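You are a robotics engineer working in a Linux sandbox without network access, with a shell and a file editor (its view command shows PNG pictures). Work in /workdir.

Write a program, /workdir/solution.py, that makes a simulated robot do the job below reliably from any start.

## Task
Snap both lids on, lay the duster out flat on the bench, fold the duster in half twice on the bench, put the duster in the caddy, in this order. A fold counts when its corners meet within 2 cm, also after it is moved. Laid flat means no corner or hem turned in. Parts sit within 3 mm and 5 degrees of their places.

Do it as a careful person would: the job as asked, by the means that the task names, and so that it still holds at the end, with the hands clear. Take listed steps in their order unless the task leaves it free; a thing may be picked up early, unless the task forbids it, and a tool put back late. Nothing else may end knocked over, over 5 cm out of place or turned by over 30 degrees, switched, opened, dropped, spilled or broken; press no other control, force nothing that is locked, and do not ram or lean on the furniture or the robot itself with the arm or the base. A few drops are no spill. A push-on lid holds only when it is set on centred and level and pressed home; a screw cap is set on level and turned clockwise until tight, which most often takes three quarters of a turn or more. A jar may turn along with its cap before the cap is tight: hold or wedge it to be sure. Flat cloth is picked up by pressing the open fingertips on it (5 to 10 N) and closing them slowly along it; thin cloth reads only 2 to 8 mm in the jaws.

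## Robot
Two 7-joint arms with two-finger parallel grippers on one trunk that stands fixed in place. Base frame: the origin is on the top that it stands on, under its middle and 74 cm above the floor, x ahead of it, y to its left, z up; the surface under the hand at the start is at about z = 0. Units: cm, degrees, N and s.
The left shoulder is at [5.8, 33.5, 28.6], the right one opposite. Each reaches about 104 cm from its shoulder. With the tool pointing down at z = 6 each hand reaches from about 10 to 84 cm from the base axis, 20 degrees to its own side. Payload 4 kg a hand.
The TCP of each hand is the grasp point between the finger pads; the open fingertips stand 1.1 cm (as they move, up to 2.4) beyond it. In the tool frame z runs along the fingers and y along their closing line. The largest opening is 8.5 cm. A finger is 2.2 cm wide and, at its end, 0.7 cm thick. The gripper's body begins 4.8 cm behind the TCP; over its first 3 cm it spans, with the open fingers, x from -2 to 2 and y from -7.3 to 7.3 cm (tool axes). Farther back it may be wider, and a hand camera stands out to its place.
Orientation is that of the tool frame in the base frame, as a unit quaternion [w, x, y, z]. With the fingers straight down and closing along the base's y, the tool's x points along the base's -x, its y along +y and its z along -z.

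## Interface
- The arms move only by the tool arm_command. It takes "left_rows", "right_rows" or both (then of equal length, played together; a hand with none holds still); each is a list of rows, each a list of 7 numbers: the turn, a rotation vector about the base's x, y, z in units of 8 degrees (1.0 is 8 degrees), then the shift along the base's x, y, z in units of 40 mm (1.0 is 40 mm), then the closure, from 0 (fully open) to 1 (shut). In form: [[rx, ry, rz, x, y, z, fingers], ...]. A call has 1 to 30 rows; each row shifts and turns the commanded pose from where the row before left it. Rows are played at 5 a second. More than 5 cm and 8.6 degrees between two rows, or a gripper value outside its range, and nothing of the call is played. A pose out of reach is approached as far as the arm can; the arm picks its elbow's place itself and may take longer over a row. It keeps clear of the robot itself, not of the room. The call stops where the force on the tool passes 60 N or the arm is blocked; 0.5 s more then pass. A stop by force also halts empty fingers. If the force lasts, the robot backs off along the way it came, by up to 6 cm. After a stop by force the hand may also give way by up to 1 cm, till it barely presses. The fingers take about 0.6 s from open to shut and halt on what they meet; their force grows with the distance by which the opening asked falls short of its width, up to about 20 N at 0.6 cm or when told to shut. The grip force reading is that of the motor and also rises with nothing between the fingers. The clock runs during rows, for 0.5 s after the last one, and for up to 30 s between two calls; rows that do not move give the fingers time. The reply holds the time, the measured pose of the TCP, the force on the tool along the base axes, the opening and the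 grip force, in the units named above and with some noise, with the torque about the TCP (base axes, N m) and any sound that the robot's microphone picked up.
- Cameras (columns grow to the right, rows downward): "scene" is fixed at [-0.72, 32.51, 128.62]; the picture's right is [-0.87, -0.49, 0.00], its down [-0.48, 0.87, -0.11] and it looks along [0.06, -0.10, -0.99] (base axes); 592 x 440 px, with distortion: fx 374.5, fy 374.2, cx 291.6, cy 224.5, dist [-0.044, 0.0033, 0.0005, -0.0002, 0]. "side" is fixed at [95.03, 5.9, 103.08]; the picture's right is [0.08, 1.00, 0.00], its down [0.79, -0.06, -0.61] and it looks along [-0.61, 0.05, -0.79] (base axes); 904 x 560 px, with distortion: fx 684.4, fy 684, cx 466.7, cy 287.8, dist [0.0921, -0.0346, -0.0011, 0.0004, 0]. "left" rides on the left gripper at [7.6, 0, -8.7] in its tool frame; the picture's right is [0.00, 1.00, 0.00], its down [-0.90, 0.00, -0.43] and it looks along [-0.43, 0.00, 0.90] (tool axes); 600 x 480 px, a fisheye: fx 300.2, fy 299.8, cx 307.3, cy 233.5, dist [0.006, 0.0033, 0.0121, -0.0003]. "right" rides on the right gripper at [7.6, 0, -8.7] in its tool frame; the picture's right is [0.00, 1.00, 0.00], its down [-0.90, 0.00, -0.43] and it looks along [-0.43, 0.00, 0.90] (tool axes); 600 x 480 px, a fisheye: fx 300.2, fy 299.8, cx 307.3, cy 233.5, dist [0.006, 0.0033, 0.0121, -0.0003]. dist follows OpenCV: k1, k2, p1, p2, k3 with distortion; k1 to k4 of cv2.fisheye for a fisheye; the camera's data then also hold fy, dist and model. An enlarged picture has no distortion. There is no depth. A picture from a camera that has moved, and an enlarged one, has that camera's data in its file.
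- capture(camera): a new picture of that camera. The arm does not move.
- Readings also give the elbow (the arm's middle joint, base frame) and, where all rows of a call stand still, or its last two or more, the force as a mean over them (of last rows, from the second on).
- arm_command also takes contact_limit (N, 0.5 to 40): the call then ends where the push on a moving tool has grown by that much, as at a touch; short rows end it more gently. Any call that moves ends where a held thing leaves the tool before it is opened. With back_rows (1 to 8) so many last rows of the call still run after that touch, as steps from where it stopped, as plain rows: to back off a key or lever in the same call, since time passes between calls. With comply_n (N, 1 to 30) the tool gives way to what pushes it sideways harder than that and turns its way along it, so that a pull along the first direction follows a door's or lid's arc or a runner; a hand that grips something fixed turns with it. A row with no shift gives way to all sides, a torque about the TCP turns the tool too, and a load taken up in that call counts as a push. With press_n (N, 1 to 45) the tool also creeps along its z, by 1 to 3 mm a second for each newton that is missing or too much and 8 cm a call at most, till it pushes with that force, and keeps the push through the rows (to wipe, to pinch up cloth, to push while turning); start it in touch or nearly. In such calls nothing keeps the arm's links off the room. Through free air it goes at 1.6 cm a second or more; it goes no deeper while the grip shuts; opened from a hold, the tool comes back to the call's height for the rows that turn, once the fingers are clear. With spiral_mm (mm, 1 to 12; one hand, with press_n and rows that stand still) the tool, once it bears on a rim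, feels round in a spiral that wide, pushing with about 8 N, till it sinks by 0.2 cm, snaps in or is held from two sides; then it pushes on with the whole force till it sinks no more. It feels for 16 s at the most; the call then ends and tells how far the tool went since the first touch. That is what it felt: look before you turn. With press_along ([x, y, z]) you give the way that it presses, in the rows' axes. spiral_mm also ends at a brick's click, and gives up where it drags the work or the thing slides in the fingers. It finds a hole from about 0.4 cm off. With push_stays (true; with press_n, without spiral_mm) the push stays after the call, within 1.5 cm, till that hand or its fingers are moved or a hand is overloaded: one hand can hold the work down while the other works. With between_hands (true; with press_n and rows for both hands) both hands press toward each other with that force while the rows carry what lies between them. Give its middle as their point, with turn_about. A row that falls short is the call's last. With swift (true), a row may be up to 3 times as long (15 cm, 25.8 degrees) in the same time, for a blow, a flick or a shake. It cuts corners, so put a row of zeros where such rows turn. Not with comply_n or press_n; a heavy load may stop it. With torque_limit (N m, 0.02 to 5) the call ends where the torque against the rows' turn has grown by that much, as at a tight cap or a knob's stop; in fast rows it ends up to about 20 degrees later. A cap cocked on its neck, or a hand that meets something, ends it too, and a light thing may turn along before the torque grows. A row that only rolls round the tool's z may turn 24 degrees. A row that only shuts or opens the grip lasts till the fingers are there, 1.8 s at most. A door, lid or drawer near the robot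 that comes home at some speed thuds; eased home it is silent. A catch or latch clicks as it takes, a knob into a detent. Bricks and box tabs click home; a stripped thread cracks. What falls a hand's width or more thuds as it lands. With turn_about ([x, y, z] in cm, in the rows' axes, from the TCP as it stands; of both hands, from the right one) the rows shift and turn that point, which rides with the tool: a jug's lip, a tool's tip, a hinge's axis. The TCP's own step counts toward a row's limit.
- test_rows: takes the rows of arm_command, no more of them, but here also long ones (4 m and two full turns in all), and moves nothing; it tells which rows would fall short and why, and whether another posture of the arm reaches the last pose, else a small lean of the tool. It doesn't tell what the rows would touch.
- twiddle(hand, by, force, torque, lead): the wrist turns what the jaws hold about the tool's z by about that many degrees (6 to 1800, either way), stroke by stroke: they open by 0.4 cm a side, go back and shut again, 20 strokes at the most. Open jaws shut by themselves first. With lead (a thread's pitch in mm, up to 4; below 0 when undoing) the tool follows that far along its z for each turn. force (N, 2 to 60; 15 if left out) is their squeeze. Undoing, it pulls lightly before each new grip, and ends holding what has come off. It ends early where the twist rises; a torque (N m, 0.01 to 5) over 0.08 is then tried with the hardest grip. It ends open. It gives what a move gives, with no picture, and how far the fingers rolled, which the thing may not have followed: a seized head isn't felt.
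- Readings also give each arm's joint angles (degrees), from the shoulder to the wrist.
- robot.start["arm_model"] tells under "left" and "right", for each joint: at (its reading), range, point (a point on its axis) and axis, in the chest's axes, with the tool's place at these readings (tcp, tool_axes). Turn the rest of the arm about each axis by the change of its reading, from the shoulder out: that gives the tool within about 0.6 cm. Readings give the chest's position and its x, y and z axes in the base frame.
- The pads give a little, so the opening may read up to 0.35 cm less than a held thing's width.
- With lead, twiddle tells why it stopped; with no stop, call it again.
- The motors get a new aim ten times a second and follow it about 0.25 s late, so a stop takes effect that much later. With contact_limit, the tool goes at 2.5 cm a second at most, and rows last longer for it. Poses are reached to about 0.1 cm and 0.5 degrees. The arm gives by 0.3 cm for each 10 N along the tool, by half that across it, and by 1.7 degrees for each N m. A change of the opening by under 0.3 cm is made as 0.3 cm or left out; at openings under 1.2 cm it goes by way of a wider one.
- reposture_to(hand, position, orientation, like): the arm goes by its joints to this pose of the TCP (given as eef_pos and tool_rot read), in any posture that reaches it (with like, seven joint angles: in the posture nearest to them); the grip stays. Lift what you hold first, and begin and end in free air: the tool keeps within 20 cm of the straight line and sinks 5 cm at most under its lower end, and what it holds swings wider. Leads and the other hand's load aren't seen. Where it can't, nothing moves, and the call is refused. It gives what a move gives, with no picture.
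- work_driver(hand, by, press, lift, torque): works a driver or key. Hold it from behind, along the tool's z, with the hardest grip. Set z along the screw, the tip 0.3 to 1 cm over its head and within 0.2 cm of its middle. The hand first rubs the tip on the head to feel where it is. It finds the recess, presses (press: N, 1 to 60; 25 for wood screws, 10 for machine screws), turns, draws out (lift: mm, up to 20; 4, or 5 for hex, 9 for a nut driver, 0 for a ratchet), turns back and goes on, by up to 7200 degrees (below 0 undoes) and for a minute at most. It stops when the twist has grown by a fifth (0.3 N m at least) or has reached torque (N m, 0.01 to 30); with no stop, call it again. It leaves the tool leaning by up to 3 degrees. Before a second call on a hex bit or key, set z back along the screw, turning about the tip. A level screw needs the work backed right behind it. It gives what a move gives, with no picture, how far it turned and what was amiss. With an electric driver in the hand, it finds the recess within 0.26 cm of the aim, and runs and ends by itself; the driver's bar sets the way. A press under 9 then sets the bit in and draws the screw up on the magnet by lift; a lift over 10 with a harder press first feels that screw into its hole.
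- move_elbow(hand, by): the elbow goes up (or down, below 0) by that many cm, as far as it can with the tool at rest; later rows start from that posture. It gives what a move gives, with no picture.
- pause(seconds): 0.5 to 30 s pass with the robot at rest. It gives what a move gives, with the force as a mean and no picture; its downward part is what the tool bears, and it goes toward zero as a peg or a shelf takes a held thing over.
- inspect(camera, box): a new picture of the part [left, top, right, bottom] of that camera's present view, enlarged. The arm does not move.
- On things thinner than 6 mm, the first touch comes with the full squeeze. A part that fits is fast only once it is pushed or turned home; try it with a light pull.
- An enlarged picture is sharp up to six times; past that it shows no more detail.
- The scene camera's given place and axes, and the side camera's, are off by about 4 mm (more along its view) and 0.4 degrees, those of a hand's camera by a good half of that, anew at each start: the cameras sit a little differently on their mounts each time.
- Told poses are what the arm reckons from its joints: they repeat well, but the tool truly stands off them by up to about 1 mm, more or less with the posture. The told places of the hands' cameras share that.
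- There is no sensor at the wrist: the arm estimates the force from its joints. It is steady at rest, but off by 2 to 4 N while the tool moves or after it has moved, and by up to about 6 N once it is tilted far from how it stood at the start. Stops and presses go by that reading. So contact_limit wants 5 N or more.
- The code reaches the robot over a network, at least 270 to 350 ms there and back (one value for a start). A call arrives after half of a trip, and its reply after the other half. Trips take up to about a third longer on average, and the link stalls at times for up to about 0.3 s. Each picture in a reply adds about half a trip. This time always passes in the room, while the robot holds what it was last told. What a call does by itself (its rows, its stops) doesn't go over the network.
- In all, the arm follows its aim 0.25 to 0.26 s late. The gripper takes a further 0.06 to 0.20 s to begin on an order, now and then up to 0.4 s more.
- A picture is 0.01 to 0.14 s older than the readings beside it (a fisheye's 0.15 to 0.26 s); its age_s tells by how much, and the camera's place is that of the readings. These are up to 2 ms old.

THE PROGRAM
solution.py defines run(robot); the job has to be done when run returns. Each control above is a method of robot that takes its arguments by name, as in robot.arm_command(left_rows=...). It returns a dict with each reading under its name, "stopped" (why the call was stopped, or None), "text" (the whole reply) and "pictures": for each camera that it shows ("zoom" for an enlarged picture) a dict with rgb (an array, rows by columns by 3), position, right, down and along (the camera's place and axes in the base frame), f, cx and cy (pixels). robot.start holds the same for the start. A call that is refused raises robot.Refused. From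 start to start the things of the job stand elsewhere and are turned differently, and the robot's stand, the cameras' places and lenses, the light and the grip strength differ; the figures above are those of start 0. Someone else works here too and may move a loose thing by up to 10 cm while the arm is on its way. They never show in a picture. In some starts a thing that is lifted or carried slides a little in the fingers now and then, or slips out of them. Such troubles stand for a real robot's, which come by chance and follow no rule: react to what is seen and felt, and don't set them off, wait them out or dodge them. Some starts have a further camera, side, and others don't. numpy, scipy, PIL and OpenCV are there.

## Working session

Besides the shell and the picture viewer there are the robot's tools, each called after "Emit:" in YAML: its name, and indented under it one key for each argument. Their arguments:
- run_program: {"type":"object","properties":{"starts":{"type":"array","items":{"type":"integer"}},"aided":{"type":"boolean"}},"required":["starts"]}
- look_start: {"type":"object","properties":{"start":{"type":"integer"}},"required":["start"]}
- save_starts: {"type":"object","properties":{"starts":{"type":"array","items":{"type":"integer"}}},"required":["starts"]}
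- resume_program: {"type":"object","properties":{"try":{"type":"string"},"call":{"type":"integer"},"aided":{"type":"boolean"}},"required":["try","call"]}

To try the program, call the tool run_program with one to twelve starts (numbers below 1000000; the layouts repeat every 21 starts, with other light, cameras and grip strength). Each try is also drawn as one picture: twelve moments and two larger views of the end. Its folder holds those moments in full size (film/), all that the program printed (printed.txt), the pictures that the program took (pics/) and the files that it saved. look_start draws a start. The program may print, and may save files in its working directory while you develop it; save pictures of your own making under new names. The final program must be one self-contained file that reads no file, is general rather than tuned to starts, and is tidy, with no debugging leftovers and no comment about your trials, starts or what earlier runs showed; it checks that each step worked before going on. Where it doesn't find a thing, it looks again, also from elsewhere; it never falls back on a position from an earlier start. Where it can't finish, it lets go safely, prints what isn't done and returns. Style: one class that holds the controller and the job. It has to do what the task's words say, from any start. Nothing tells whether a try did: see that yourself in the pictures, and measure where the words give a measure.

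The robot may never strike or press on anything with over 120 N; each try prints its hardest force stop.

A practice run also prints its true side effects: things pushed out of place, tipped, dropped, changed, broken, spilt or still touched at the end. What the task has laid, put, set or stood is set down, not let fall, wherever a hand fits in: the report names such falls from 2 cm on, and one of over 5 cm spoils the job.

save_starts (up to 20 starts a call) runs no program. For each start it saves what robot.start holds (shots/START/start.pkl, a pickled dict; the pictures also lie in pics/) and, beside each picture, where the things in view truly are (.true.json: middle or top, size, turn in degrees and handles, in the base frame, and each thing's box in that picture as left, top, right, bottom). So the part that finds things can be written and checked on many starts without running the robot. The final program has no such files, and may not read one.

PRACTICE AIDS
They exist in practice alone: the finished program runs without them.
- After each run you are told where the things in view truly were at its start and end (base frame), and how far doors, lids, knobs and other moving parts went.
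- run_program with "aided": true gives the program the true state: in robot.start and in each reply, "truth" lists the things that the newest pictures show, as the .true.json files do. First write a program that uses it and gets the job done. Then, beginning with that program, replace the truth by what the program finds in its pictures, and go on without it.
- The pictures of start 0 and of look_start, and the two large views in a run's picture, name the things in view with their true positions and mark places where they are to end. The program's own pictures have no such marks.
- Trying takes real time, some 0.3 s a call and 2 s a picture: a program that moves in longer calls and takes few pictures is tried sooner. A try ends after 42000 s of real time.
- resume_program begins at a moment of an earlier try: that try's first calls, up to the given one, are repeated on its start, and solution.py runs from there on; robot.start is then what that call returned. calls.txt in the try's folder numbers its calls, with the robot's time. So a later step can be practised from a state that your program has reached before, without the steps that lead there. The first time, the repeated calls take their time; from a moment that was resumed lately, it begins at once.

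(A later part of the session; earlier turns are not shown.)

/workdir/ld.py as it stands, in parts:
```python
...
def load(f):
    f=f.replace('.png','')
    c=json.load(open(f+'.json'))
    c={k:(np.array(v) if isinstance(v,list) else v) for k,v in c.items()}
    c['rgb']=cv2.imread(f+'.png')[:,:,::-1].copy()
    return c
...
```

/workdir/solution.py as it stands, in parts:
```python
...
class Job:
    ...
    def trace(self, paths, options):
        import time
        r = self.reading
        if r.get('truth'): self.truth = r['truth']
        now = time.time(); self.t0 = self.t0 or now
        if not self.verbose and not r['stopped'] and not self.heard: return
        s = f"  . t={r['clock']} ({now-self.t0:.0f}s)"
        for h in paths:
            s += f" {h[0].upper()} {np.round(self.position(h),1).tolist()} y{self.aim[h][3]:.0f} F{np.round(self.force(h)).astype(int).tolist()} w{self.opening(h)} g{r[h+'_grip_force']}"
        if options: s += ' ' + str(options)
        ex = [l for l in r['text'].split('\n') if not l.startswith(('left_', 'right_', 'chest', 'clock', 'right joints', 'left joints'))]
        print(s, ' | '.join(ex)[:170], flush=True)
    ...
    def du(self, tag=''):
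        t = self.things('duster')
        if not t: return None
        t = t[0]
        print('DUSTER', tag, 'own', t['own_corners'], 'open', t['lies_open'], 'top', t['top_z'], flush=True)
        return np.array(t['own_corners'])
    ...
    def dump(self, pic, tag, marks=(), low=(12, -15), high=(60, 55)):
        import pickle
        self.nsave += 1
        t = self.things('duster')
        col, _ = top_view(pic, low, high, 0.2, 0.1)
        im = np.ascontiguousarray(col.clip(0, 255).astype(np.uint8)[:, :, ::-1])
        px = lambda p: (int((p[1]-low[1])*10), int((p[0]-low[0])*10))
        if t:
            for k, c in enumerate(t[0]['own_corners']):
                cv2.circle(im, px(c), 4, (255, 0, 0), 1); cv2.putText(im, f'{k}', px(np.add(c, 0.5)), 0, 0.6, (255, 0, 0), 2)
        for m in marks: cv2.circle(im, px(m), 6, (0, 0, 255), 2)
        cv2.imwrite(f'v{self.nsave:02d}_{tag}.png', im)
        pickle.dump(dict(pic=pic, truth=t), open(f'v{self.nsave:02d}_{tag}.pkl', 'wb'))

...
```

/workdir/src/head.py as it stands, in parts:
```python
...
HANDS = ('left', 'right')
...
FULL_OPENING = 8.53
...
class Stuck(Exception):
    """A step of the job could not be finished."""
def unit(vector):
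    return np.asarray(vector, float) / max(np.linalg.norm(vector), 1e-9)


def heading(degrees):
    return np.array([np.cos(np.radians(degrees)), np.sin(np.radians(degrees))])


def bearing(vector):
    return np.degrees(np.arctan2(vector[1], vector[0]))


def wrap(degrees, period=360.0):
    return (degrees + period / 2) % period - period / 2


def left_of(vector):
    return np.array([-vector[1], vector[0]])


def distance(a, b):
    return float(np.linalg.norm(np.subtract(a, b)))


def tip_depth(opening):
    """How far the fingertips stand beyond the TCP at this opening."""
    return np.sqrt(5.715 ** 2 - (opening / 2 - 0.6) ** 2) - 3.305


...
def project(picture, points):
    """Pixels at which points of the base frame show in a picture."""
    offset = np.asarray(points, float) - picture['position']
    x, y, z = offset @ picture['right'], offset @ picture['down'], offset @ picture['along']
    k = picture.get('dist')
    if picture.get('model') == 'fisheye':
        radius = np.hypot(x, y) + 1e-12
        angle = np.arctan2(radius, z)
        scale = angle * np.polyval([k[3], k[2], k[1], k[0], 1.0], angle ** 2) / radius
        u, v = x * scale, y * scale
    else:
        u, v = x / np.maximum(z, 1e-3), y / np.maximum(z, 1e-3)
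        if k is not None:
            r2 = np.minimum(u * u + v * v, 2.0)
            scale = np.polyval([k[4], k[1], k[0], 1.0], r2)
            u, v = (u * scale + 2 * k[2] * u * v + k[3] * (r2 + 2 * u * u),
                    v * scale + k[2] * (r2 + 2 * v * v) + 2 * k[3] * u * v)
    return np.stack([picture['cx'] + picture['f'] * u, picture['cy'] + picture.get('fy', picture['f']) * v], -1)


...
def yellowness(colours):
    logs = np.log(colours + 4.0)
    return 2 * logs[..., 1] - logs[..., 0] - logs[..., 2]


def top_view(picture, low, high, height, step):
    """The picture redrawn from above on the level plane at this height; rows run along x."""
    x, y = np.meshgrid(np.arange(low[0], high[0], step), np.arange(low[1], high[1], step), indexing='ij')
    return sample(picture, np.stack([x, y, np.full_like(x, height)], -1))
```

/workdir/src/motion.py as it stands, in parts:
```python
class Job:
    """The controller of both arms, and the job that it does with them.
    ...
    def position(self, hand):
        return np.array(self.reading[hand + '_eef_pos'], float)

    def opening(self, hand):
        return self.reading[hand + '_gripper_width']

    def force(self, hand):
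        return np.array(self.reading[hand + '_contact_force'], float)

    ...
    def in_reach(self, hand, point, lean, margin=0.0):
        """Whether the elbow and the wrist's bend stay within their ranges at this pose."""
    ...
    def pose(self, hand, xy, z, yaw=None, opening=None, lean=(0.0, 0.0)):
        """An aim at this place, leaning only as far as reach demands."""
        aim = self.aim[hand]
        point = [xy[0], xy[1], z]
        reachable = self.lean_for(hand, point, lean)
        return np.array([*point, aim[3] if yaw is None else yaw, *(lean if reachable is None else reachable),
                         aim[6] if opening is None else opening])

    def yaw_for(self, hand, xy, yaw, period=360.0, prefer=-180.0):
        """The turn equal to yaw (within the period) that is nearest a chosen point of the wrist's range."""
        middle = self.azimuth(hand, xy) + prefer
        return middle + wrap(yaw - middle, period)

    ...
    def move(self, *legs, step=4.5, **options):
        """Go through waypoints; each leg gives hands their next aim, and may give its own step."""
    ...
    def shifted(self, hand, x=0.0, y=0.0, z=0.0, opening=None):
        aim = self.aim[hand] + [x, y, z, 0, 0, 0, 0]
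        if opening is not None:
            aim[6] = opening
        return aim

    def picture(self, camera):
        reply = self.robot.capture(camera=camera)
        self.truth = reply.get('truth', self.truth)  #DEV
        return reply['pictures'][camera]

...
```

View /workdir/v/m.png

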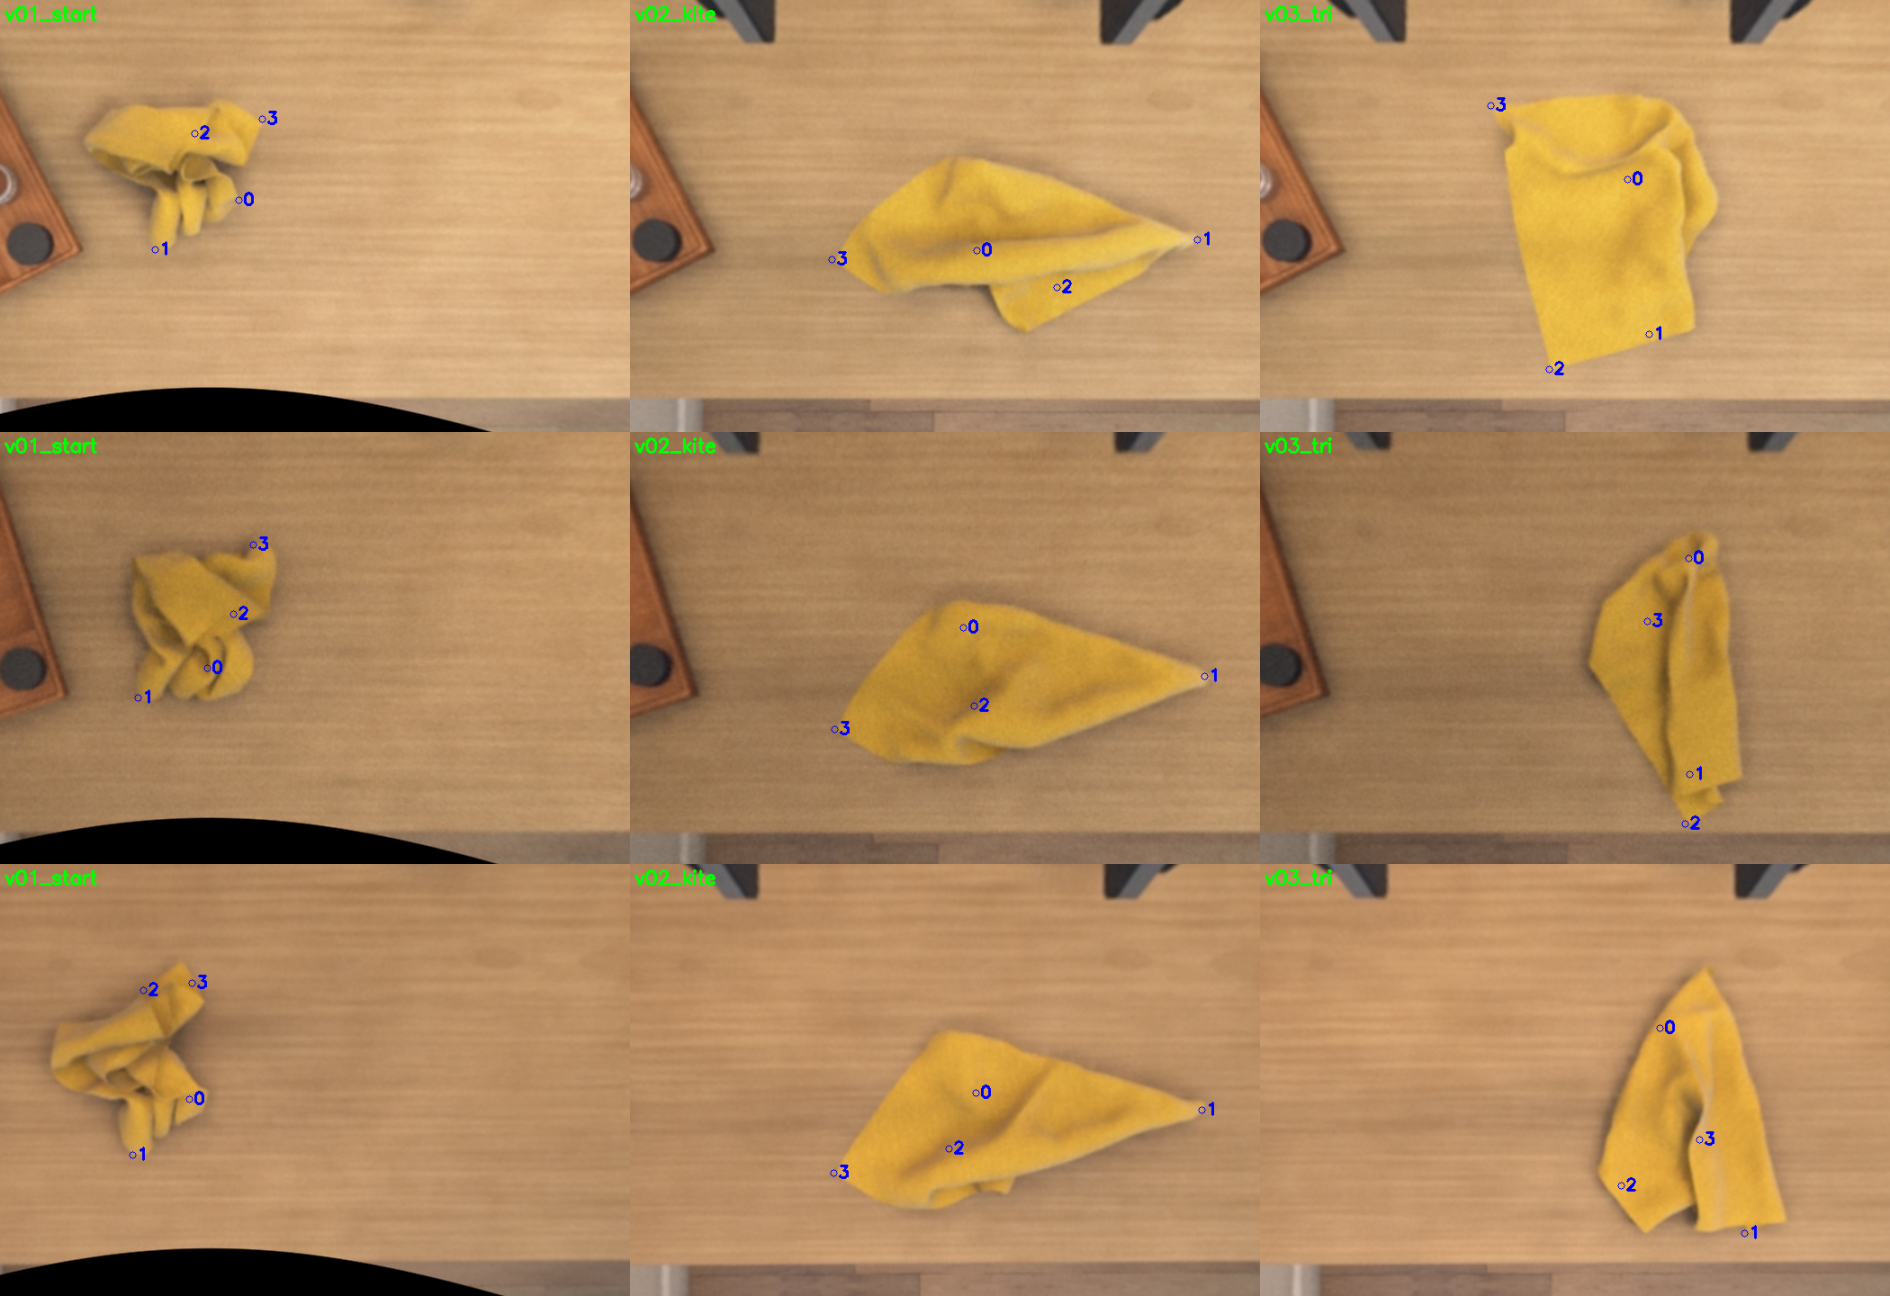

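```bash
cd /workdir; cat > src/shape.py <<'E'

SIDE = 30.0
CELL = 0.15
WORK_LOW, WORK_HIGH = np.array([8.0, -30.0]), np.array([60.0, 62.0])


def cloth_mask(picture, height=0.2):
    """The largest yellow patch on the bench as a top-view mask, and whether all of it is in view."""
    colours, shown = top_view(picture, WORK_LOW, WORK_HIGH, height, CELL)
    colours = cv2.GaussianBlur(colours, (0, 0), 0.7)
    yellow = yellowness(colours)
    lit = shown & (colours[..., 0] > 0.55 * np.median(colours[..., 0][shown]))
    wood = np.percentile(yellow[lit], 40)
    mask = ndimage.binary_opening((yellow > wood + 0.17) & shown & (colours[..., 0] > 35), iterations=1)
    labels, count = ndimage.label(ndimage.binary_closing(mask, iterations=3))
    if count == 0:
        return None, False
    mask = ndimage.binary_fill_holes(labels == 1 + np.argmax(np.bincount(labels.ravel())[1:]))
    if mask.sum() * CELL ** 2 < 50:
        return None, False
    rim = ndimage.binary_dilation(mask, iterations=5) & ~mask
    hidden = ~shown | (colours[..., 0] < 0.3 * np.median(colours[..., 0][mask]))
    return mask, (rim & hidden).sum() < 0.03 * rim.sum()


def outline_of(mask, spacing=0.25):
    """The edge of a mask as evenly spaced points, anticlockwise seen from above."""
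    contour = max(cv2.findContours(mask.astype(np.uint8), cv2.RETR_EXTERNAL, cv2.CHAIN_APPROX_NONE)[0], key=len)
    points = ndimage.gaussian_filter1d(contour[:, 0, ::-1] * CELL + WORK_LOW, 1.5, axis=0, mode='wrap')
    if cv2.contourArea(points.astype(np.float32), oriented=True) < 0:
        points = points[::-1]
    closed = np.vstack([points, points[:1]])
    along = np.r_[0, np.cumsum(np.linalg.norm(np.diff(closed, axis=0), axis=1))]
    marks = np.arange(0, along[-1], spacing)
    return np.stack([np.interp(marks, along, closed[:, axis]) for axis in (0, 1)], -1)


def area_of(outline):
    return cv2.contourArea(outline.astype(np.float32))


def tips_of(outline, reach=14):
    """The outline's convex corners, each with its place, its angle and the way into the cloth."""
    ahead, behind = np.roll(outline, -reach, 0) - outline, np.roll(outline, reach, 0) - outline
    angles = (bearing(behind.T) - bearing(ahead.T)) % 360
    tips = []
    for index in np.flatnonzero((angles == ndimage.minimum_filter1d(angles, 17, mode='wrap')) & (angles < 150)):
        inward = heading(bearing(ahead[index]) + angles[index] / 2)
        tips.append({'index': index, 'point': outline[index], 'angle': angles[index], 'inward': inward})
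    return tips


def whole_edges(outline, tips):
    """Pairs of tips that may be neighbouring corners of the cloth, the likeliest first."""
    pairs = []
    for first in tips:
        for second in tips:
            steps = (second['index'] - first['index']) % len(outline)
            length = distance(first['point'], second['point'])
            if not 0.8 * SIDE < length < 1.04 * SIDE or steps > len(outline) / 2:
                continue
            stretch = np.roll(outline, -first['index'], 0)[:steps] - first['point']
            bow = stretch @ left_of(unit(second['point'] - first['point']))
            doubt = (max(0.0, SIDE - 1.0 - length) / 1.5 + max(0.0, -bow.min() - 0.4) / 0.8 + max(0.0, bow.max() - 1.0) / 2.0
                     + sum(max(0.0, tip['angle'] - 98) / 12 + max(0.0, 80 - tip['angle']) / 40 for tip in (first, second)))
            pairs.append((doubt, first, second))
    return sorted(pairs, key=lambda pair: pair[0])


def fit_quad(outline):
    """The four corners, anticlockwise, of the straight-sided figure that fits an outline best."""
    quad = cv2.boxPoints(cv2.minAreaRect(outline.astype(np.float32))).astype(float)
    if cv2.contourArea(quad.astype(np.float32), oriented=True) < 0:
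        quad = quad[::-1]
    for band in (2.5, 1.0):
        lines = []
        for start, end in zip(quad, np.roll(quad, -1, 0)):
            way = unit(end - start)
            along, off = (outline - start) @ way, (outline - start) @ left_of(way)
            near = (np.abs(off) < band) & (np.abs(along / distance(start, end) - 0.5) < 0.38)
            if near.sum() < 8:
                return quad
            line = cv2.fitLine(outline[near].astype(np.float32), cv2.DIST_HUBER, 0.15, 0.01, 0.01).ravel()
            normal = left_of(line[:2])
            lines.append([*normal, normal @ line[2:]])
        lines = np.array(lines, float)
        quad = np.array([np.linalg.lstsq(lines[[k - 1, k], :2], lines[[k - 1, k], 2], rcond=None)[0] for k in range(4)])
    return quad


def side_lengths(quad):
    return np.linalg.norm(np.roll(quad, -1, 0) - quad, axis=1)


def flat_faults(outline):
    """How far an outline falls short of the spread square: at its worst corner, and along its hems."""
    quad = fit_quad(outline)
    corner = max(np.linalg.norm(outline - point, axis=1).min() for point in quad)
    dent = max(cv2.pointPolygonTest(quad.astype(np.float32), (float(x), float(y)), True) for x, y in outline)
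    return corner, max(dent, np.abs(side_lengths(quad) - SIDE).max())

E
cat > src/cloth.py <<'E'
    # ------------------------------------------------------------------ handling cloth

    def park(self, hand):
        """An aim that keeps a hand out of the way and out of the other's view."""
        xy = self.shoulder[hand][:2] + ([34.0, 12.0] if hand == 'left' else [32.0, 14.0])
        return self.pose(hand, xy, 26.0, opening=FULL_OPENING)

    def see_cloth(self, near):
        """The duster's outline, seen from above by the left hand, or None."""
        for attempt in range(4):
            spot = np.array([np.clip(near[0], 30, 44) + 0.5, np.clip(near[1], -2, 45)])
            yaw = self.yaw_for('left', spot, 180)
            self.move({'right': self.park('right'), 'left': self.shifted('left', z=max(0.0, 15 - self.aim['left'][2]))},
                      {'left': self.pose('left', spot, 35 + 2 * attempt, yaw, FULL_OPENING)}, {'rows': 2})
            view = self.picture('left')
            mask, whole = cloth_mask(view)
            if mask is None:
                near = np.array([38.0, (40.0, 0.0, 20.0, 20.0)[attempt]])
                continue
            outline = outline_of(mask)
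            self.seen = view
            if whole or attempt == 3:
                return outline
            near = (outline.min(0) + outline.max(0)) / 2
        return None

    def pinch_pose(self, hand, xy, yaw, opening, clearance, wish=0.0):
        """An aim with the fingertips over a spot, leaning only about the line that they close along."""
        way = heading(yaw)
        for extra in np.arange(0, 41, 2.0):
            for lean in (wish + extra, wish - extra):
                tilt = np.radians(lean)
                tcp_xy = xy + way * np.sin(tilt) * (tip_depth(opening) - 0.5)
                z = clearance + tip_depth(opening) * np.cos(tilt) + 1.1 * abs(np.sin(tilt))
                if abs(lean) <= 50 and self.in_reach(hand, [*tcp_xy, z], way * lean, 0.3):
                    return np.array([*tcp_xy, z, yaw, *(way * lean), opening])
        return None

    def pinch(self, grips, opening=4.0, force=7.0, rows=5):
        """Press the open fingertips on the cloth, close them slowly and lift a little; which hands hold it."""
        hands = list(grips)
        low = {hand: self.pinch_pose(hand, xy, yaw, opening, 1.0, wish) for hand, (xy, yaw, wish) in grips.items()}
        over = {hand: self.pose(hand, low[hand][:2], 12.0, low[hand][3], opening, low[hand][4:6]) for hand in hands}
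        self.move(over, {**low, 'step': 3.0})
        rest = {hand: self.force(hand)[2] for hand in hands}
        self.move({**{hand: self.shifted(hand, z=-1.05) for hand in hands}, 'rows': 4})
        for _ in range(3):
            miss = {hand: force - (self.force(hand)[2] - rest[hand]) for hand in hands}
            if max(map(abs, miss.values())) < 2.5:
                break
            self.move({hand: self.shifted(hand, z=-np.clip(miss[hand] / 32, -0.5, 0.25)) for hand in hands})
        rise = tip_depth(1.4) - tip_depth(opening)
        self.move({**{hand: self.shifted(hand, z=rise, opening=1.4) for hand in hands}, 'rows': rows})
        self.move({hand: self.shifted(hand, z=rise + 0.1, opening=0.0) for hand in hands})
        self.move({**{hand: self.shifted(hand, z=3.0) for hand in hands}, 'step': 1.0})
        self.note('PINCH', dict(opening=opening, force=force, rows=rows), {h: (np.round(np.linalg.norm(self.aim[h][4:6])), self.opening(h), self.reading[h + '_grip_force']) for h in hands})  #DEV
        return [hand for hand in hands if self.holds(hand)]

    def holds(self, hand):
        return self.opening(hand) > 0.06

    def let_go(self, hands, opening=3.5):
        self.move({hand: self.shifted(hand, opening=opening) for hand in hands})
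        self.move({**{hand: self.shifted(hand, z=4.0) for hand in hands}, 'step': 2.0},
                  {hand: self.pose(hand, self.aim[hand][:2], 14.0, lean=self.aim[hand][4:6]) for hand in hands})

    def set_down(self, hands):
        """Lower whatever the hands hold onto the bench, and let go."""
        self.move({hand: self.pose(hand, self.aim[hand][:2], 4.0) for hand in hands})
        self.let_go(hands)

    def grip_spot(self, tip):
        depth = self.var['depth'] if tip['angle'] < 115 else 2.0
        return tip['point'] + depth * tip['inward']

    def share(self, first, second):
        """Ways to give two spots to the two hands, the roomiest first: (cost, spot index for the left hand)."""
        options = []
        for index in (0, 1):
            tips = {'left': (first, second)[index], 'right': (first, second)[1 - index]}
            spots = {hand: self.grip_spot(tip) for hand, tip in tips.items()}
            poses = [self.pinch_pose(hand, spots[hand], bearing(tips[hand]['inward']), 4.0, 0.0) for hand in HANDS]
            arms = [np.linspace(self.shoulder[hand][:2], spots[hand], 30) for hand in HANDS]
            gap = np.linalg.norm(arms[0][:, None] - arms[1][None], axis=2).min()
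            if poses[0] is not None and poses[1] is not None and gap > 13:
                options.append((sum(np.linalg.norm(pose[4:6]) for pose in poses) + 2 * max(0.0, 22 - gap), index, tips))
        return [tips for _, _, tips in sorted(options, key=lambda option: option[:2])]

    def drag_out(self, tip):
        """Hang the duster from one spot and draw it out along the bench, so that a corner trails."""
        spot = self.grip_spot(tip)
        turn = wrap(-90 - bearing(tip['inward']))
        yaw = self.yaw_for('left', spot, bearing(tip['inward']), 180, -180 - turn / 2)
        if not self.pinch({'left': (spot, yaw, 0.0)}, **self.var['pinch']):
            self.let_go(['left'])
            return False
        start = np.array([38.0, self.free_from + 2.0])
        self.move({'left': self.pose('left', spot, 22.0)}, {'left': self.pose('left', start, 44.0, yaw + turn)},
                  {'left': self.pose('left', start + [0, 36], 7.0)}, {'left': self.pose('left', start + [0, 44], 3.3)})
        held = self.holds('left')
        self.let_go(['left'])
        return held

    def lay_by_two(self, tips, body, corners):
        """Lift the duster by two spots, pull it taut and draw it down onto the bench."""
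        spots = {hand: self.grip_spot(tip) for hand, tip in tips.items()}
        across = spots['left'] - spots['right']
        turn = wrap(90 - bearing(across))
        side = -np.sign((body - spots['right']) @ left_of(across))
        grips = {hand: (spots[hand], self.yaw_for(hand, spots[hand], bearing(tips[hand]['inward']), 180, -180 - turn / 2), 0.0)
                 for hand in HANDS}
        if len(self.pinch(grips, **self.var['pinch'])) < 2:
            self.set_down(HANDS)
            return False
        middle = np.array([38.0, self.free_from + SIDE / 2])

        def both(centre, z, span, done=1.0):
            way = heading(bearing(across) + done * turn)
            return {hand: self.pose(hand, centre + sign * span / 2 * way, z, grips[hand][1] + done * turn)
                    for hand, sign in zip(HANDS, (1, -1))}

        span = np.linalg.norm(across) - 1.5
        origin = (spots['left'] + spots['right']) / 2
        self.move(*[both(origin + (middle - origin) * done, 12 + 22 * done, span, done) for done in (0.0, 0.25, 0.5, 0.75, 1.0)])
        if all(map(self.holds, HANDS)):
            self.move(both(middle, 34.0, span + 9), step=0.45, contact_limit=5)
            self.note('SPAN', round(span + 1.5, 1), round(distance(self.position('left'), self.position('right')), 1), self.force('left'), self.force('right'))  #DEV
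            span = distance(self.position('left'), self.position('right')) - self.var['slack']
        held = all(map(self.holds, HANDS))
        path = ((15, 33), (14.5, 30), (-9, 6.5), (-12.5, 3.0))
        self.move(*[both(middle + [side * x, 0], z, span) for x, z in path])
        held = held and all(map(self.holds, HANDS))
        self.let_go(HANDS)
        return held

    def side_spot(self, outline, corner):
        """A spot on the outline well off the cloth's diagonal through this corner."""
        offsets = outline - corner['point']
        radius = np.linalg.norm(offsets, axis=1)
        axis = unit(offsets[np.argmax(radius)])
        off = np.abs(offsets @ left_of(axis))
        index = np.argmax(off - 0.5 * np.maximum(0, 22 - radius) - 100 * ((radius < 18.5) | (radius > 30)))
        inward = left_of(unit(outline[(index + 10) % len(outline)] - outline[index - 10]))
        return {'index': index, 'point': outline[index], 'angle': 150.0, 'inward': inward}

    def spread(self):
        near, dragged = np.array([34.0, 8.0]), False
        for attempt in range(self.var.get('tries', 7)):
            outline = self.see_cloth(near)
            if outline is None:
                raise Stuck('the duster was not found')
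            near = (outline.min(0) + outline.max(0)) / 2
            tips = tips_of(outline)
            corner, hem = flat_faults(outline)
            edges = whole_edges(outline, tips)
            self.du(); self.note('SHAPE', round(area_of(outline)), 'faults', round(corner, 2), round(hem, 2), 'edges', [round(e[0], 1) for e in edges[:3]])  #DEV
            if corner < 1.2 and hem < 1.0:
                self.dump(self.seen, 'flat', outline=outline)  #DEV
                return outline
            choices = [] if dragged else [choice for doubt, first, second in edges if doubt < 3.5 for choice in self.share(first, second)]
            corners = bool(choices)
            if dragged:
                tail = min(tips, key=lambda tip: tip['point'][1])
                choices = self.share(tail, self.side_spot(outline, tail))
            if choices:
                self.dump(self.seen, 'edge' if corners else 'side', [self.grip_spot(t) for t in choices[0].values()], outline=outline)  #DEV
                dragged = not self.lay_by_two(choices[0], outline.mean(0), corners) and False
            else:
                usable = [tip for tip in tips if self.pinch_pose('left', self.grip_spot(tip), bearing(tip['inward']), 4.0, 0.0) is not None]
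                tip = min(usable, key=lambda tip: tip['angle'])
                self.dump(self.seen, 'drag', [self.grip_spot(tip)], outline=outline)  #DEV
                dragged = self.drag_out(tip)
            near = np.array([38.0, self.free_from + 18])
        raise Stuck('the duster is not spread out flat')

E
cat > src/dev.py <<'E'
    truth = None
    t0 = None
    def note(self, *a):
        with open('log.txt', 'a') as f: print(*a, file=f)
    def trace(self, paths, options):
        import time
        r = self.reading
        if r.get('truth'): self.truth = r['truth']
        now = time.time(); self.t0 = self.t0 or now
        s = f"  . t={r['clock']} ({now-self.t0:.0f}s)"
        for h in paths:
            s += f" {h[0].upper()} {np.round(self.position(h),1).tolist()} y{self.aim[h][3]:.0f} l{np.linalg.norm(self.aim[h][4:6]):.0f} F{np.round(self.force(h)).astype(int).tolist()} w{self.opening(h)} g{r[h+'_grip_force']}"
            e = distance(self.position(h), self.aim[h][:3])
            if e > 0.5 and not r['stopped']: s += f' OFF{e:.1f}'
        if options: s += ' ' + str(options)
        ex = [l for l in r['text'].split('\n') if not l.startswith(('left_', 'right_', 'chest', 'clock', 'right joints', 'left joints'))]
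        self.note(s, ' | '.join(ex)[:170])
    def things(self, name):
        return [t for t in (self.truth or self.robot.start.get('truth') or []) if t['name'] == name]
    def du(self, tag=''):
        t = self.things('duster')
        if not t: return None
        t = t[0]
        self.note('DUSTER', tag, 'own', t['own_corners'], 'open', t['lies_open'], 'top', t['top_z'])
        return np.array(t['own_corners'])
    nsave = 0
    def dump(self, pic, tag, marks=(), low=(14, -12), high=(58, 56), outline=None):
        import pickle
        self.nsave += 1
        t = self.things('duster')
        col, _ = top_view(pic, low, high, 0.2, 0.125)
        im = np.ascontiguousarray(col.clip(0, 255).astype(np.uint8)[:, :, ::-1])
        px = lambda p: (int((p[1]-low[1])*8), int((p[0]-low[0])*8))
        if outline is not None:
            for p in outline[::2]: im[min(max(px(p)[1], 0), im.shape[0]-1), min(max(px(p)[0], 0), im.shape[1]-1)] = 0
        if t:
            for k, c in enumerate(t[0]['own_corners']):
                cv2.circle(im, px(c), 3, (255, 0, 0), 1); cv2.putText(im, f'{k}', px(np.add(c, 0.5)), 0, 0.6, (255, 0, 0), 2)
        for m in marks: cv2.circle(im, px(m), 6, (0, 0, 255), 2)
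        cv2.imwrite(f'v{self.nsave:02d}_{tag}.png', im)
        pickle.dump(dict(pic=pic, truth=t), open(f'v{self.nsave:02d}_{tag}.pkl', 'wb'))
    def true_free(self):
        t = [t for t in self.things('caddy') if 'top' in t][0]
        ex = heading(t['yaw'] + 180); c = np.array(t['top'][:2]) + 3.6*left_of(ex)
        return max((c + a*13.5*ex + b*15*left_of(ex))[1] for a in (-1, 1) for b in (-1, 1))
    def key(self):
        return int(round(self.robot.start['pictures']['scene']['position'][0]*100 + self.robot.start['pictures']['scene']['position'][1]*100))

E
cat > src/x2.py <<'E'
    def setup(self):
        self.free_from = max(self.true_free() + 3.0, 1.0)
        self.rng = np.random.default_rng(abs(self.key()))
    @property
    def var(self):
        return self._var
    def work(self):
        r = self.rng
        self._var = dict(depth=float(r.choice([2.8, 3.4])), pinch=dict(opening=float(r.choice([3.4, 4.4])), force=float(r.choice([6, 9])), rows=int(r.choice([2, 5]))), slack=0.8, tries=6)
        self.note('VAR', self._var, self.free_from)
        try:
            self.spread()
        except Stuck as e:
            self.note('STUCK', e)

def run(robot):
    Job(robot).work()
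E
cat > mk.sh <<'E'
#!/bin/bash
cd /workdir/src; cat head.py shape.py motion.py dev.py "$@" > ../solution.py; python3 -m py_compile ../solution.py; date
E
./mk.sh cloth.py x2.py; cat > t.py <<'E'
from solution import *
import pickle, glob
for f in sorted(glob.glob('runs/006*/v*.pkl')):
    d=pickle.load(open(f,'rb')); m,w=cloth_mask(d['pic']); o=outline_of(m); t=tips_of(o)
    print(f,w,round(area_of(o)),np.round(flat_faults(o),1),[(x['point'].round(1).tolist(),round(x['angle'])) for x in t if x['angle']<120],[(round(e[0],1)) for e in whole_edges(o,t)])
E
python3 t.py
```

```text
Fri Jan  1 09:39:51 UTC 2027
runs/006_start0/v01_start.pkl True 169 [ 4.4 17.8] [([28.8, -4.8], 102), ([39.5, 2.4], 56), ([33.7, 11.2], 106), ([30.2, 12.1], 100), ([25.6, 13.9], 106)] []
runs/006_start0/v02_kite.pkl True 421 [ 2.8 12.8] [([41.0, 7.9], 101), ([48.8, 28.7], 116), ([38.5, 47.1], 50)] [np.float64(6.7)]
runs/006_start0/v03_tri.pkl True 553 [7.  9.4] [([24.3, 11.1], 72), ([52.9, 17.5], 95), ([48.4, 33.0], 108)] [np.float64(0.7), np.float64(12.3), np.float64(14.3), np.float64(14.7)]
runs/006_start18/v01_start.pkl True 171 [ 2.2 22.2] [([30.1, -8.2], 79), ([35.8, -8.8], 112), ([44.0, -0.1], 75), ([37.7, 7.9], 98), ([27.2, 7.6], 110), ([23.0, 5.1], 90)] []
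runs/006_start18/v02_kite.pkl True 432 [13.9 11. ] [([46.4, 8.1], 101), ([38.8, 48.2], 52)] [np.float64(4.5)]
runs/006_start18/v03_tri.pkl True 379 [ 2.7 15.2] [([52.8, 27.7], 99), ([52.7, 34.2], 108), ([51.3, 43.3], 93), ([23.5, 34.8], 77)] [np.float64(0.9), np.float64(7.7), np.float64(8.0), np.float64(11.8)]
runs/006_start4/v01_start.pkl True 205 [ 1.1 19.5] [([26.1, -0.0], 99), ([41.5, 0.7], 62), ([38.7, 13.0], 115), ([24.7, 14.9], 79)] []
runs/006_start4/v02_kite.pkl True 450 [ 6.6 12.6] [([44.9, 8.1], 102), ([39.4, 48.4], 60)] []
runs/006_start4/v03_tri.pkl True 347 [ 9.8 13.1] [([55.3, 32.4], 93), ([23.4, 34.9], 93)] [np.float64(4.5), np.float64(10.7), np.float64(19.0)]
```

Emit:
run_program:
  starts: [0,1,2,3,5,8,11,16]
  aided: true

```text
start 0: the program ran to its end; ended at 188 s after 77 calls; force stops 0; side effects: none; picture: runs/007_start0/film.png
truly, at the start (base frame, cm): pot lid middle [20.3, -20.7, 3.0], turned 28.0 degrees; pot lid middle [39.1, -10.8, 3.0], turned 28.0 degrees; duster middle [29.8, 3.9, 2.4], its own corners [[34.2, 11.5, 0.1], [39.7, 2.2, 0.1], [26.8, 6.6, 5.6], [25.2, 14.1, 0.1]], 20% lying open; bench top [16.5, 35.0, 0.0], turned -90.0 degrees; caddy top [36.5, -28.7, 0.6], turned -152.0 degrees; yellow plug middle [35.8, 75.5, 2.1], turned 90.0 degrees; yellow lead middle [45.3, 79.3, 1.7]; caddy middle [34.8, -25.5, 2.3], turned 28.0 degrees; yellow plug middle [35.8, 83.0, 2.1], turned 90.0 degrees; red plug middle [35.8, 87.5, 2.1], turned 90.0 degrees; red lead middle [45.3, 91.2, 1.7]; red plug middle [35.8, 95.0, 2.1], turned 90.0 degrees
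truly, at the end (base frame, cm): pot lid middle [20.3, -20.7, 3.0], turned 28.0 degrees; pot lid middle [39.1, -10.8, 3.0], turned 28.0 degrees; duster middle [40.2, 15.6, 0.5], its own corners [[56.7, 3.8, 0.1], [27.1, 2.1, 0.2], [24.3, 30.3, 0.3], [52.5, 28.8, 0.1]], 81% lying open; bench top [16.5, 35.0, 0.0], turned -90.0 degrees; caddy top [36.5, -28.7, 0.6], turned -152.0 degrees; caddy middle [34.8, -25.5, 2.3], turned 28.0 degrees

start 1: the program ran to its end; ended at 176 s after 75 calls; force stops 0; side effects: none; picture: runs/007_start1/film.png
truly, at the start (base frame, cm): pot lid middle [28.3, -36.0, 3.0], turned 89.0 degrees; pot lid middle [28.7, -14.8, 3.0], turned 89.0 degrees; duster middle [27.6, 0.0, 2.3], its own corners [[32.9, 3.4, 0.1], [37.6, -3.1, 1.7], [24.3, 1.0, 6.0], [23.2, 9.8, 0.4]], 19% lying open; bench top [16.5, 25.0, 0.0], turned -90.0 degrees; caddy top [43.1, -25.7, 0.6], turned -91.0 degrees; yellow plug middle [35.8, 65.5, 2.1], turned 90.0 degrees; yellow lead middle [45.3, 69.3, 1.7]; caddy middle [39.5, -25.6, 2.3], turned 89.0 degrees; yellow plug middle [35.8, 73.0, 2.1], turned 90.0 degrees; red plug middle [35.8, 77.5, 2.1], turned 90.0 degrees
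truly, at the end (base frame, cm): pot lid middle [28.3, -36.0, 3.0], turned 89.0 degrees; pot lid middle [28.7, -14.8, 3.0], turned 89.0 degrees; duster middle [41.7, 31.0, 0.6], its own corners [[35.0, 46.3, 0.1], [42.2, 29.1, 0.1], [52.9, 12.5, 0.1], [31.1, 26.2, 0.1]], 46% lying open; bench top [16.5, 25.0, 0.0], turned -90.0 degrees; caddy top [43.1, -25.7, 0.6], turned -91.0 degrees; yellow plug middle [35.8, 65.5, 2.1], turned 90.0 degrees; caddy middle [39.5, -25.6, 2.3], turned 89.0 degrees; yellow lead middle [45.3, 69.3, 1.7]; yellow plug middle [35.8, 73.0, 2.1], turned 90.0 degrees; red plug middle [35.8, 77.5, 2.1], turned 90.0 degrees; red lead middle [45.3, 81.2, 1.7]; red plug middle [35.8, 85.0, 2.1], turned 90.0 degrees; listening rig middle [35.6, 84.5, 7.7], turned 90.0 degrees; blue plug middle [35.8, 90.0, 2.1], turned 90.0 degrees

start 2: the program ran to its end; ended at 161 s after 67 calls; force stops 0; side effects: none; picture: runs/007_start2/film.png
truly, at the start (base frame, cm): pot lid middle [38.7, -5.7, 3.0], turned -86.0 degrees; pot lid middle [40.3, -26.9, 3.0], turned -86.0 degrees; duster middle [32.7, 6.8, 2.1], its own corners [[39.1, 8.1, 0.1], [41.6, 0.7, 0.1], [32.8, 8.2, 6.3], [33.0, 16.3, 0.1]], 23% lying open; bench top [16.5, 35.0, 0.0], turned -90.0 degrees; caddy top [24.9, -17.4, 0.6], turned 94.0 degrees; caddy middle [28.5, -17.1, 2.3], turned -86.0 degrees; yellow plug middle [35.8, 75.5, 2.1], turned 90.0 degrees; yellow lead middle [45.3, 79.3, 1.7]; yellow plug middle [35.8, 83.0, 2.1], turned 90.0 degrees; red plug middle [35.8, 87.5, 2.1], turned 90.0 degrees
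truly, at the end (base frame, cm): pot lid middle [38.7, -5.7, 3.0], turned -86.0 degrees; pot lid middle [40.3, -26.9, 3.0], turned -86.0 degrees; duster middle [30.7, 16.8, 0.7], its own corners [[40.6, 28.4, 0.4], [30.5, 20.8, 2.5], [41.5, 4.7, 0.1], [33.2, 7.0, 0.1]], 44% lying open; bench top [16.5, 35.0, 0.0], turned -90.0 degrees; caddy top [24.9, -17.4, 0.6], turned 94.0 degrees; caddy middle [28.5, -17.1, 2.3], turned -86.0 degrees

start 3: the program ran to its end; ended at 131 s after 72 calls; force stops 0; side effects: none; picture: runs/007_start3/film.png
truly, at the start (base frame, cm): pot lid middle [19.8, -43.4, 3.0], turned 97.0 degrees; pot lid middle [17.2, -22.3, 3.0], turned 97.0 degrees; duster middle [31.4, -6.4, 2.2], its own corners [[35.5, 0.4, 0.1], [40.6, -8.9, 0.1], [28.4, -4.2, 5.1], [23.4, 2.6, 0.1]], 20% lying open; bench top [16.5, 25.0, 0.0], turned -90.0 degrees; caddy top [33.0, -31.1, 0.6], turned -83.0 degrees; caddy middle [29.4, -31.5, 2.3], turned 97.0 degrees; yellow plug middle [35.8, 65.5, 2.1], turned 90.0 degrees
truly, at the end (base frame, cm): pot lid middle [19.8, -43.4, 3.0], turned 97.0 degrees; pot lid middle [17.2, -22.3, 3.0], turned 97.0 degrees; duster middle [31.4, -6.4, 2.2], its own corners [[35.5, 0.4, 0.1], [40.6, -8.9, 0.1], [28.4, -4.2, 5.1], [23.4, 2.6, 0.1]], 20% lying open; bench top [16.5, 25.0, 0.0], turned -90.0 degrees; caddy top [33.0, -31.1, 0.6], turned -83.0 degrees; caddy middle [29.4, -31.5, 2.3], turned 97.0 degrees

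start 5: the program ran to its end; ended at 166 s after 69 calls; force stops 0; side effects: none; picture: runs/007_start5/film.png
truly, at the start (base frame, cm): pot lid middle [40.8, -6.9, 3.0], turned -92.0 degrees; pot lid middle [40.0, -28.1, 3.0], turned -92.0 degrees; duster middle [26.1, 10.9, 2.1], its own corners [[32.4, 15.0, 0.1], [37.2, 9.7, 1.8], [18.9, 11.1, 2.9], [18.5, 18.5, 0.1]], 20% lying open; bench top [16.5, 35.0, 0.0], turned -90.0 degrees; caddy top [25.8, -17.0, 0.6], turned 88.0 degrees; caddy middle [29.4, -17.1, 2.3], turned -92.0 degrees; yellow plug middle [35.8, 75.5, 2.1], turned 90.0 degrees; yellow lead middle [45.3, 79.3, 1.7]; yellow plug middle [35.8, 83.0, 2.1], turned 90.0 degrees; red plug middle [35.8, 87.5, 2.1], turned 90.0 degrees; red lead middle [45.3, 91.2, 1.7]
truly, at the end (base frame, cm): pot lid middle [40.8, -6.9, 3.0], turned -92.0 degrees; pot lid middle [40.0, -28.1, 3.0], turned -92.0 degrees; duster middle [34.2, 32.0, 0.7], its own corners [[37.9, 12.9, 0.1], [32.8, 26.5, 0.3], [41.6, 49.0, 1.0], [32.3, 21.9, 0.1]], 40% lying open; bench top [16.5, 35.0, 0.0], turned -90.0 degrees; caddy top [25.8, -17.0, 0.6], turned 88.0 degrees; caddy middle [29.4, -17.1, 2.3], turned -92.0 degrees; yellow plug middle [35.8, 75.5, 2.1], turned 90.0 degrees; yellow lead middle [45.3, 79.3, 1.7]; yellow plug middle [35.8, 83.0, 2.1], turned 90.0 degrees; red plug middle [35.8, 87.5, 2.1], turned 90.0 degrees

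start 8: the program ran to its end; ended at 161 s after 71 calls; force stops 0; side effects: none; picture: runs/007_start8/film.png
truly, at the start (base frame, cm): pot lid middle [17.8, -27.5, 3.0], turned 48.0 degrees; pot lid middle [32.0, -11.7, 3.0], turned 48.0 degrees; duster middle [30.4, 10.8, 1.8], its own corners [[37.6, 19.2, 0.1], [40.7, 9.0, 0.2], [25.1, 11.3, 0.1], [24.3, 20.0, 0.1]], 26% lying open; bench top [16.5, 35.0, 0.0], turned -90.0 degrees; caddy top [35.8, -29.3, 0.6], turned -132.0 degrees; yellow plug middle [35.8, 75.5, 2.1], turned 90.0 degrees; yellow lead middle [45.3, 79.3, 1.7]; yellow plug middle [35.8, 83.0, 2.1], turned 90.0 degrees; red plug middle [35.8, 87.5, 2.1], turned 90.0 degrees; caddy middle [33.1, -26.9, 2.3], turned 48.0 degrees; red lead middle [45.3, 91.2, 1.7]; red plug middle [35.8, 95.0, 2.1], turned 90.0 degrees; listening rig middle [35.5, 94.5, 7.7], turned 90.0 degrees
truly, at the end (base frame, cm): pot lid middle [17.8, -27.5, 3.0], turned 48.0 degrees; pot lid middle [32.0, -11.7, 3.0], turned 48.0 degrees; duster middle [36.3, 28.6, 0.6], its own corners [[38.6, 49.6, 3.0], [41.4, 27.8, 0.1], [27.0, 8.4, 0.4], [40.1, 29.5, 0.1]], 49% lying open; bench top [16.5, 35.0, 0.0], turned -90.0 degrees; caddy top [35.8, -29.3, 0.6], turned -132.0 degrees; caddy middle [33.1, -26.9, 2.3], turned 48.0 degrees; yellow plug middle [35.8, 75.5, 2.1], turned 90.0 degrees; yellow lead middle [45.3, 79.3, 1.7]; yellow plug middle [35.8, 83.0, 2.1], turned 90.0 degrees; red plug middle [35.8, 87.5, 2.1], turned 90.0 degrees

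start 11: the program ran to its end; ended at 158 s after 70 calls; force stops 0; side effects: none; picture: runs/007_start11/film.png
truly, at the start (base frame, cm): pot lid middle [39.8, -36.8, 3.0], turned 171.0 degrees; pot lid middle [18.8, -33.6, 3.0], turned 171.0 degrees; duster middle [24.1, 7.5, 2.1], its own corners [[30.2, 10.9, 0.1], [34.1, 3.1, 0.1], [24.0, 9.7, 5.5], [22.3, 14.6, 0.1]], 20% lying open; bench top [16.5, 35.0, 0.0], turned -90.0 degrees; caddy top [31.4, -20.7, 0.6], turned -9.0 degrees; yellow plug middle [35.8, 75.5, 2.1], turned 90.0 degrees; yellow lead middle [45.3, 79.3, 1.7]; yellow plug middle [35.8, 83.0, 2.1], turned 90.0 degrees
truly, at the end (base frame, cm): pot lid middle [39.8, -36.8, 3.0], turned 171.0 degrees; pot lid middle [18.8, -33.6, 3.0], turned 171.0 degrees; duster middle [38.2, 17.5, 0.3], its own corners [[23.8, 34.4, 0.1], [54.2, 30.3, 0.2], [52.8, 1.0, 1.6], [23.1, 3.6, 1.2]], 91% lying open; bench top [16.5, 35.0, 0.0], turned -90.0 degrees; caddy top [31.4, -20.7, 0.6], turned -9.0 degrees; caddy middle [30.9, -24.3, 2.3], turned 171.0 degrees

start 16: the program ran to its end; ended at 167 s after 71 calls; force stops 1, the hardest at 67 N; side effects: none; picture: runs/007_start16/film.png
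truly, at the start (base frame, cm): pot lid middle [28.1, -27.6, 3.0], turned 122.0 degrees; pot lid middle [16.7, -9.7, 3.0], turned 122.0 degrees; duster middle [32.0, 10.1, 2.1], its own corners [[38.5, 11.9, 0.1], [41.6, 5.8, 0.4], [22.8, 13.4, 0.1], [28.1, 20.5, 0.1]], 21% lying open; bench top [16.5, 35.0, 0.0], turned -90.0 degrees; caddy top [34.7, -10.8, 0.7], turned -58.0 degrees; caddy middle [31.7, -12.7, 2.4], turned 122.0 degrees
truly, at the end (base frame, cm): pot lid middle [28.1, -27.4, 3.0], turned 122.0 degrees; pot lid middle [16.8, -9.6, 3.0], turned 122.0 degrees; duster middle [39.8, 36.7, 1.1], its own corners [[31.1, 40.4, 0.1], [44.9, 22.5, 0.2], [35.7, 35.1, 0.1], [40.3, 57.9, 0.7]], 53% lying open; bench top [16.5, 35.0, 0.0], turned -90.0 degrees; caddy top [34.8, -10.7, 0.6], turned -58.0 degrees; yellow plug middle [35.8, 75.5, 2.1], turned 90.0 degrees; caddy middle [31.7, -12.6, 2.3], turned 122.0 degrees; yellow lead middle [45.3, 79.3, 1.7]; yellow plug middle [35.8, 83.0, 2.1], turned 90.0 degrees; red plug middle [35.8, 87.5, 2.1], turned 90.0 degrees; red lead middle [45.3, 91.2, 1.7]; red plug middle [35.8, 95.0, 2.1], turned 90.0 degrees; listening rig middle [35.6, 94.5, 7.7], turned 90.0 degrees
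```

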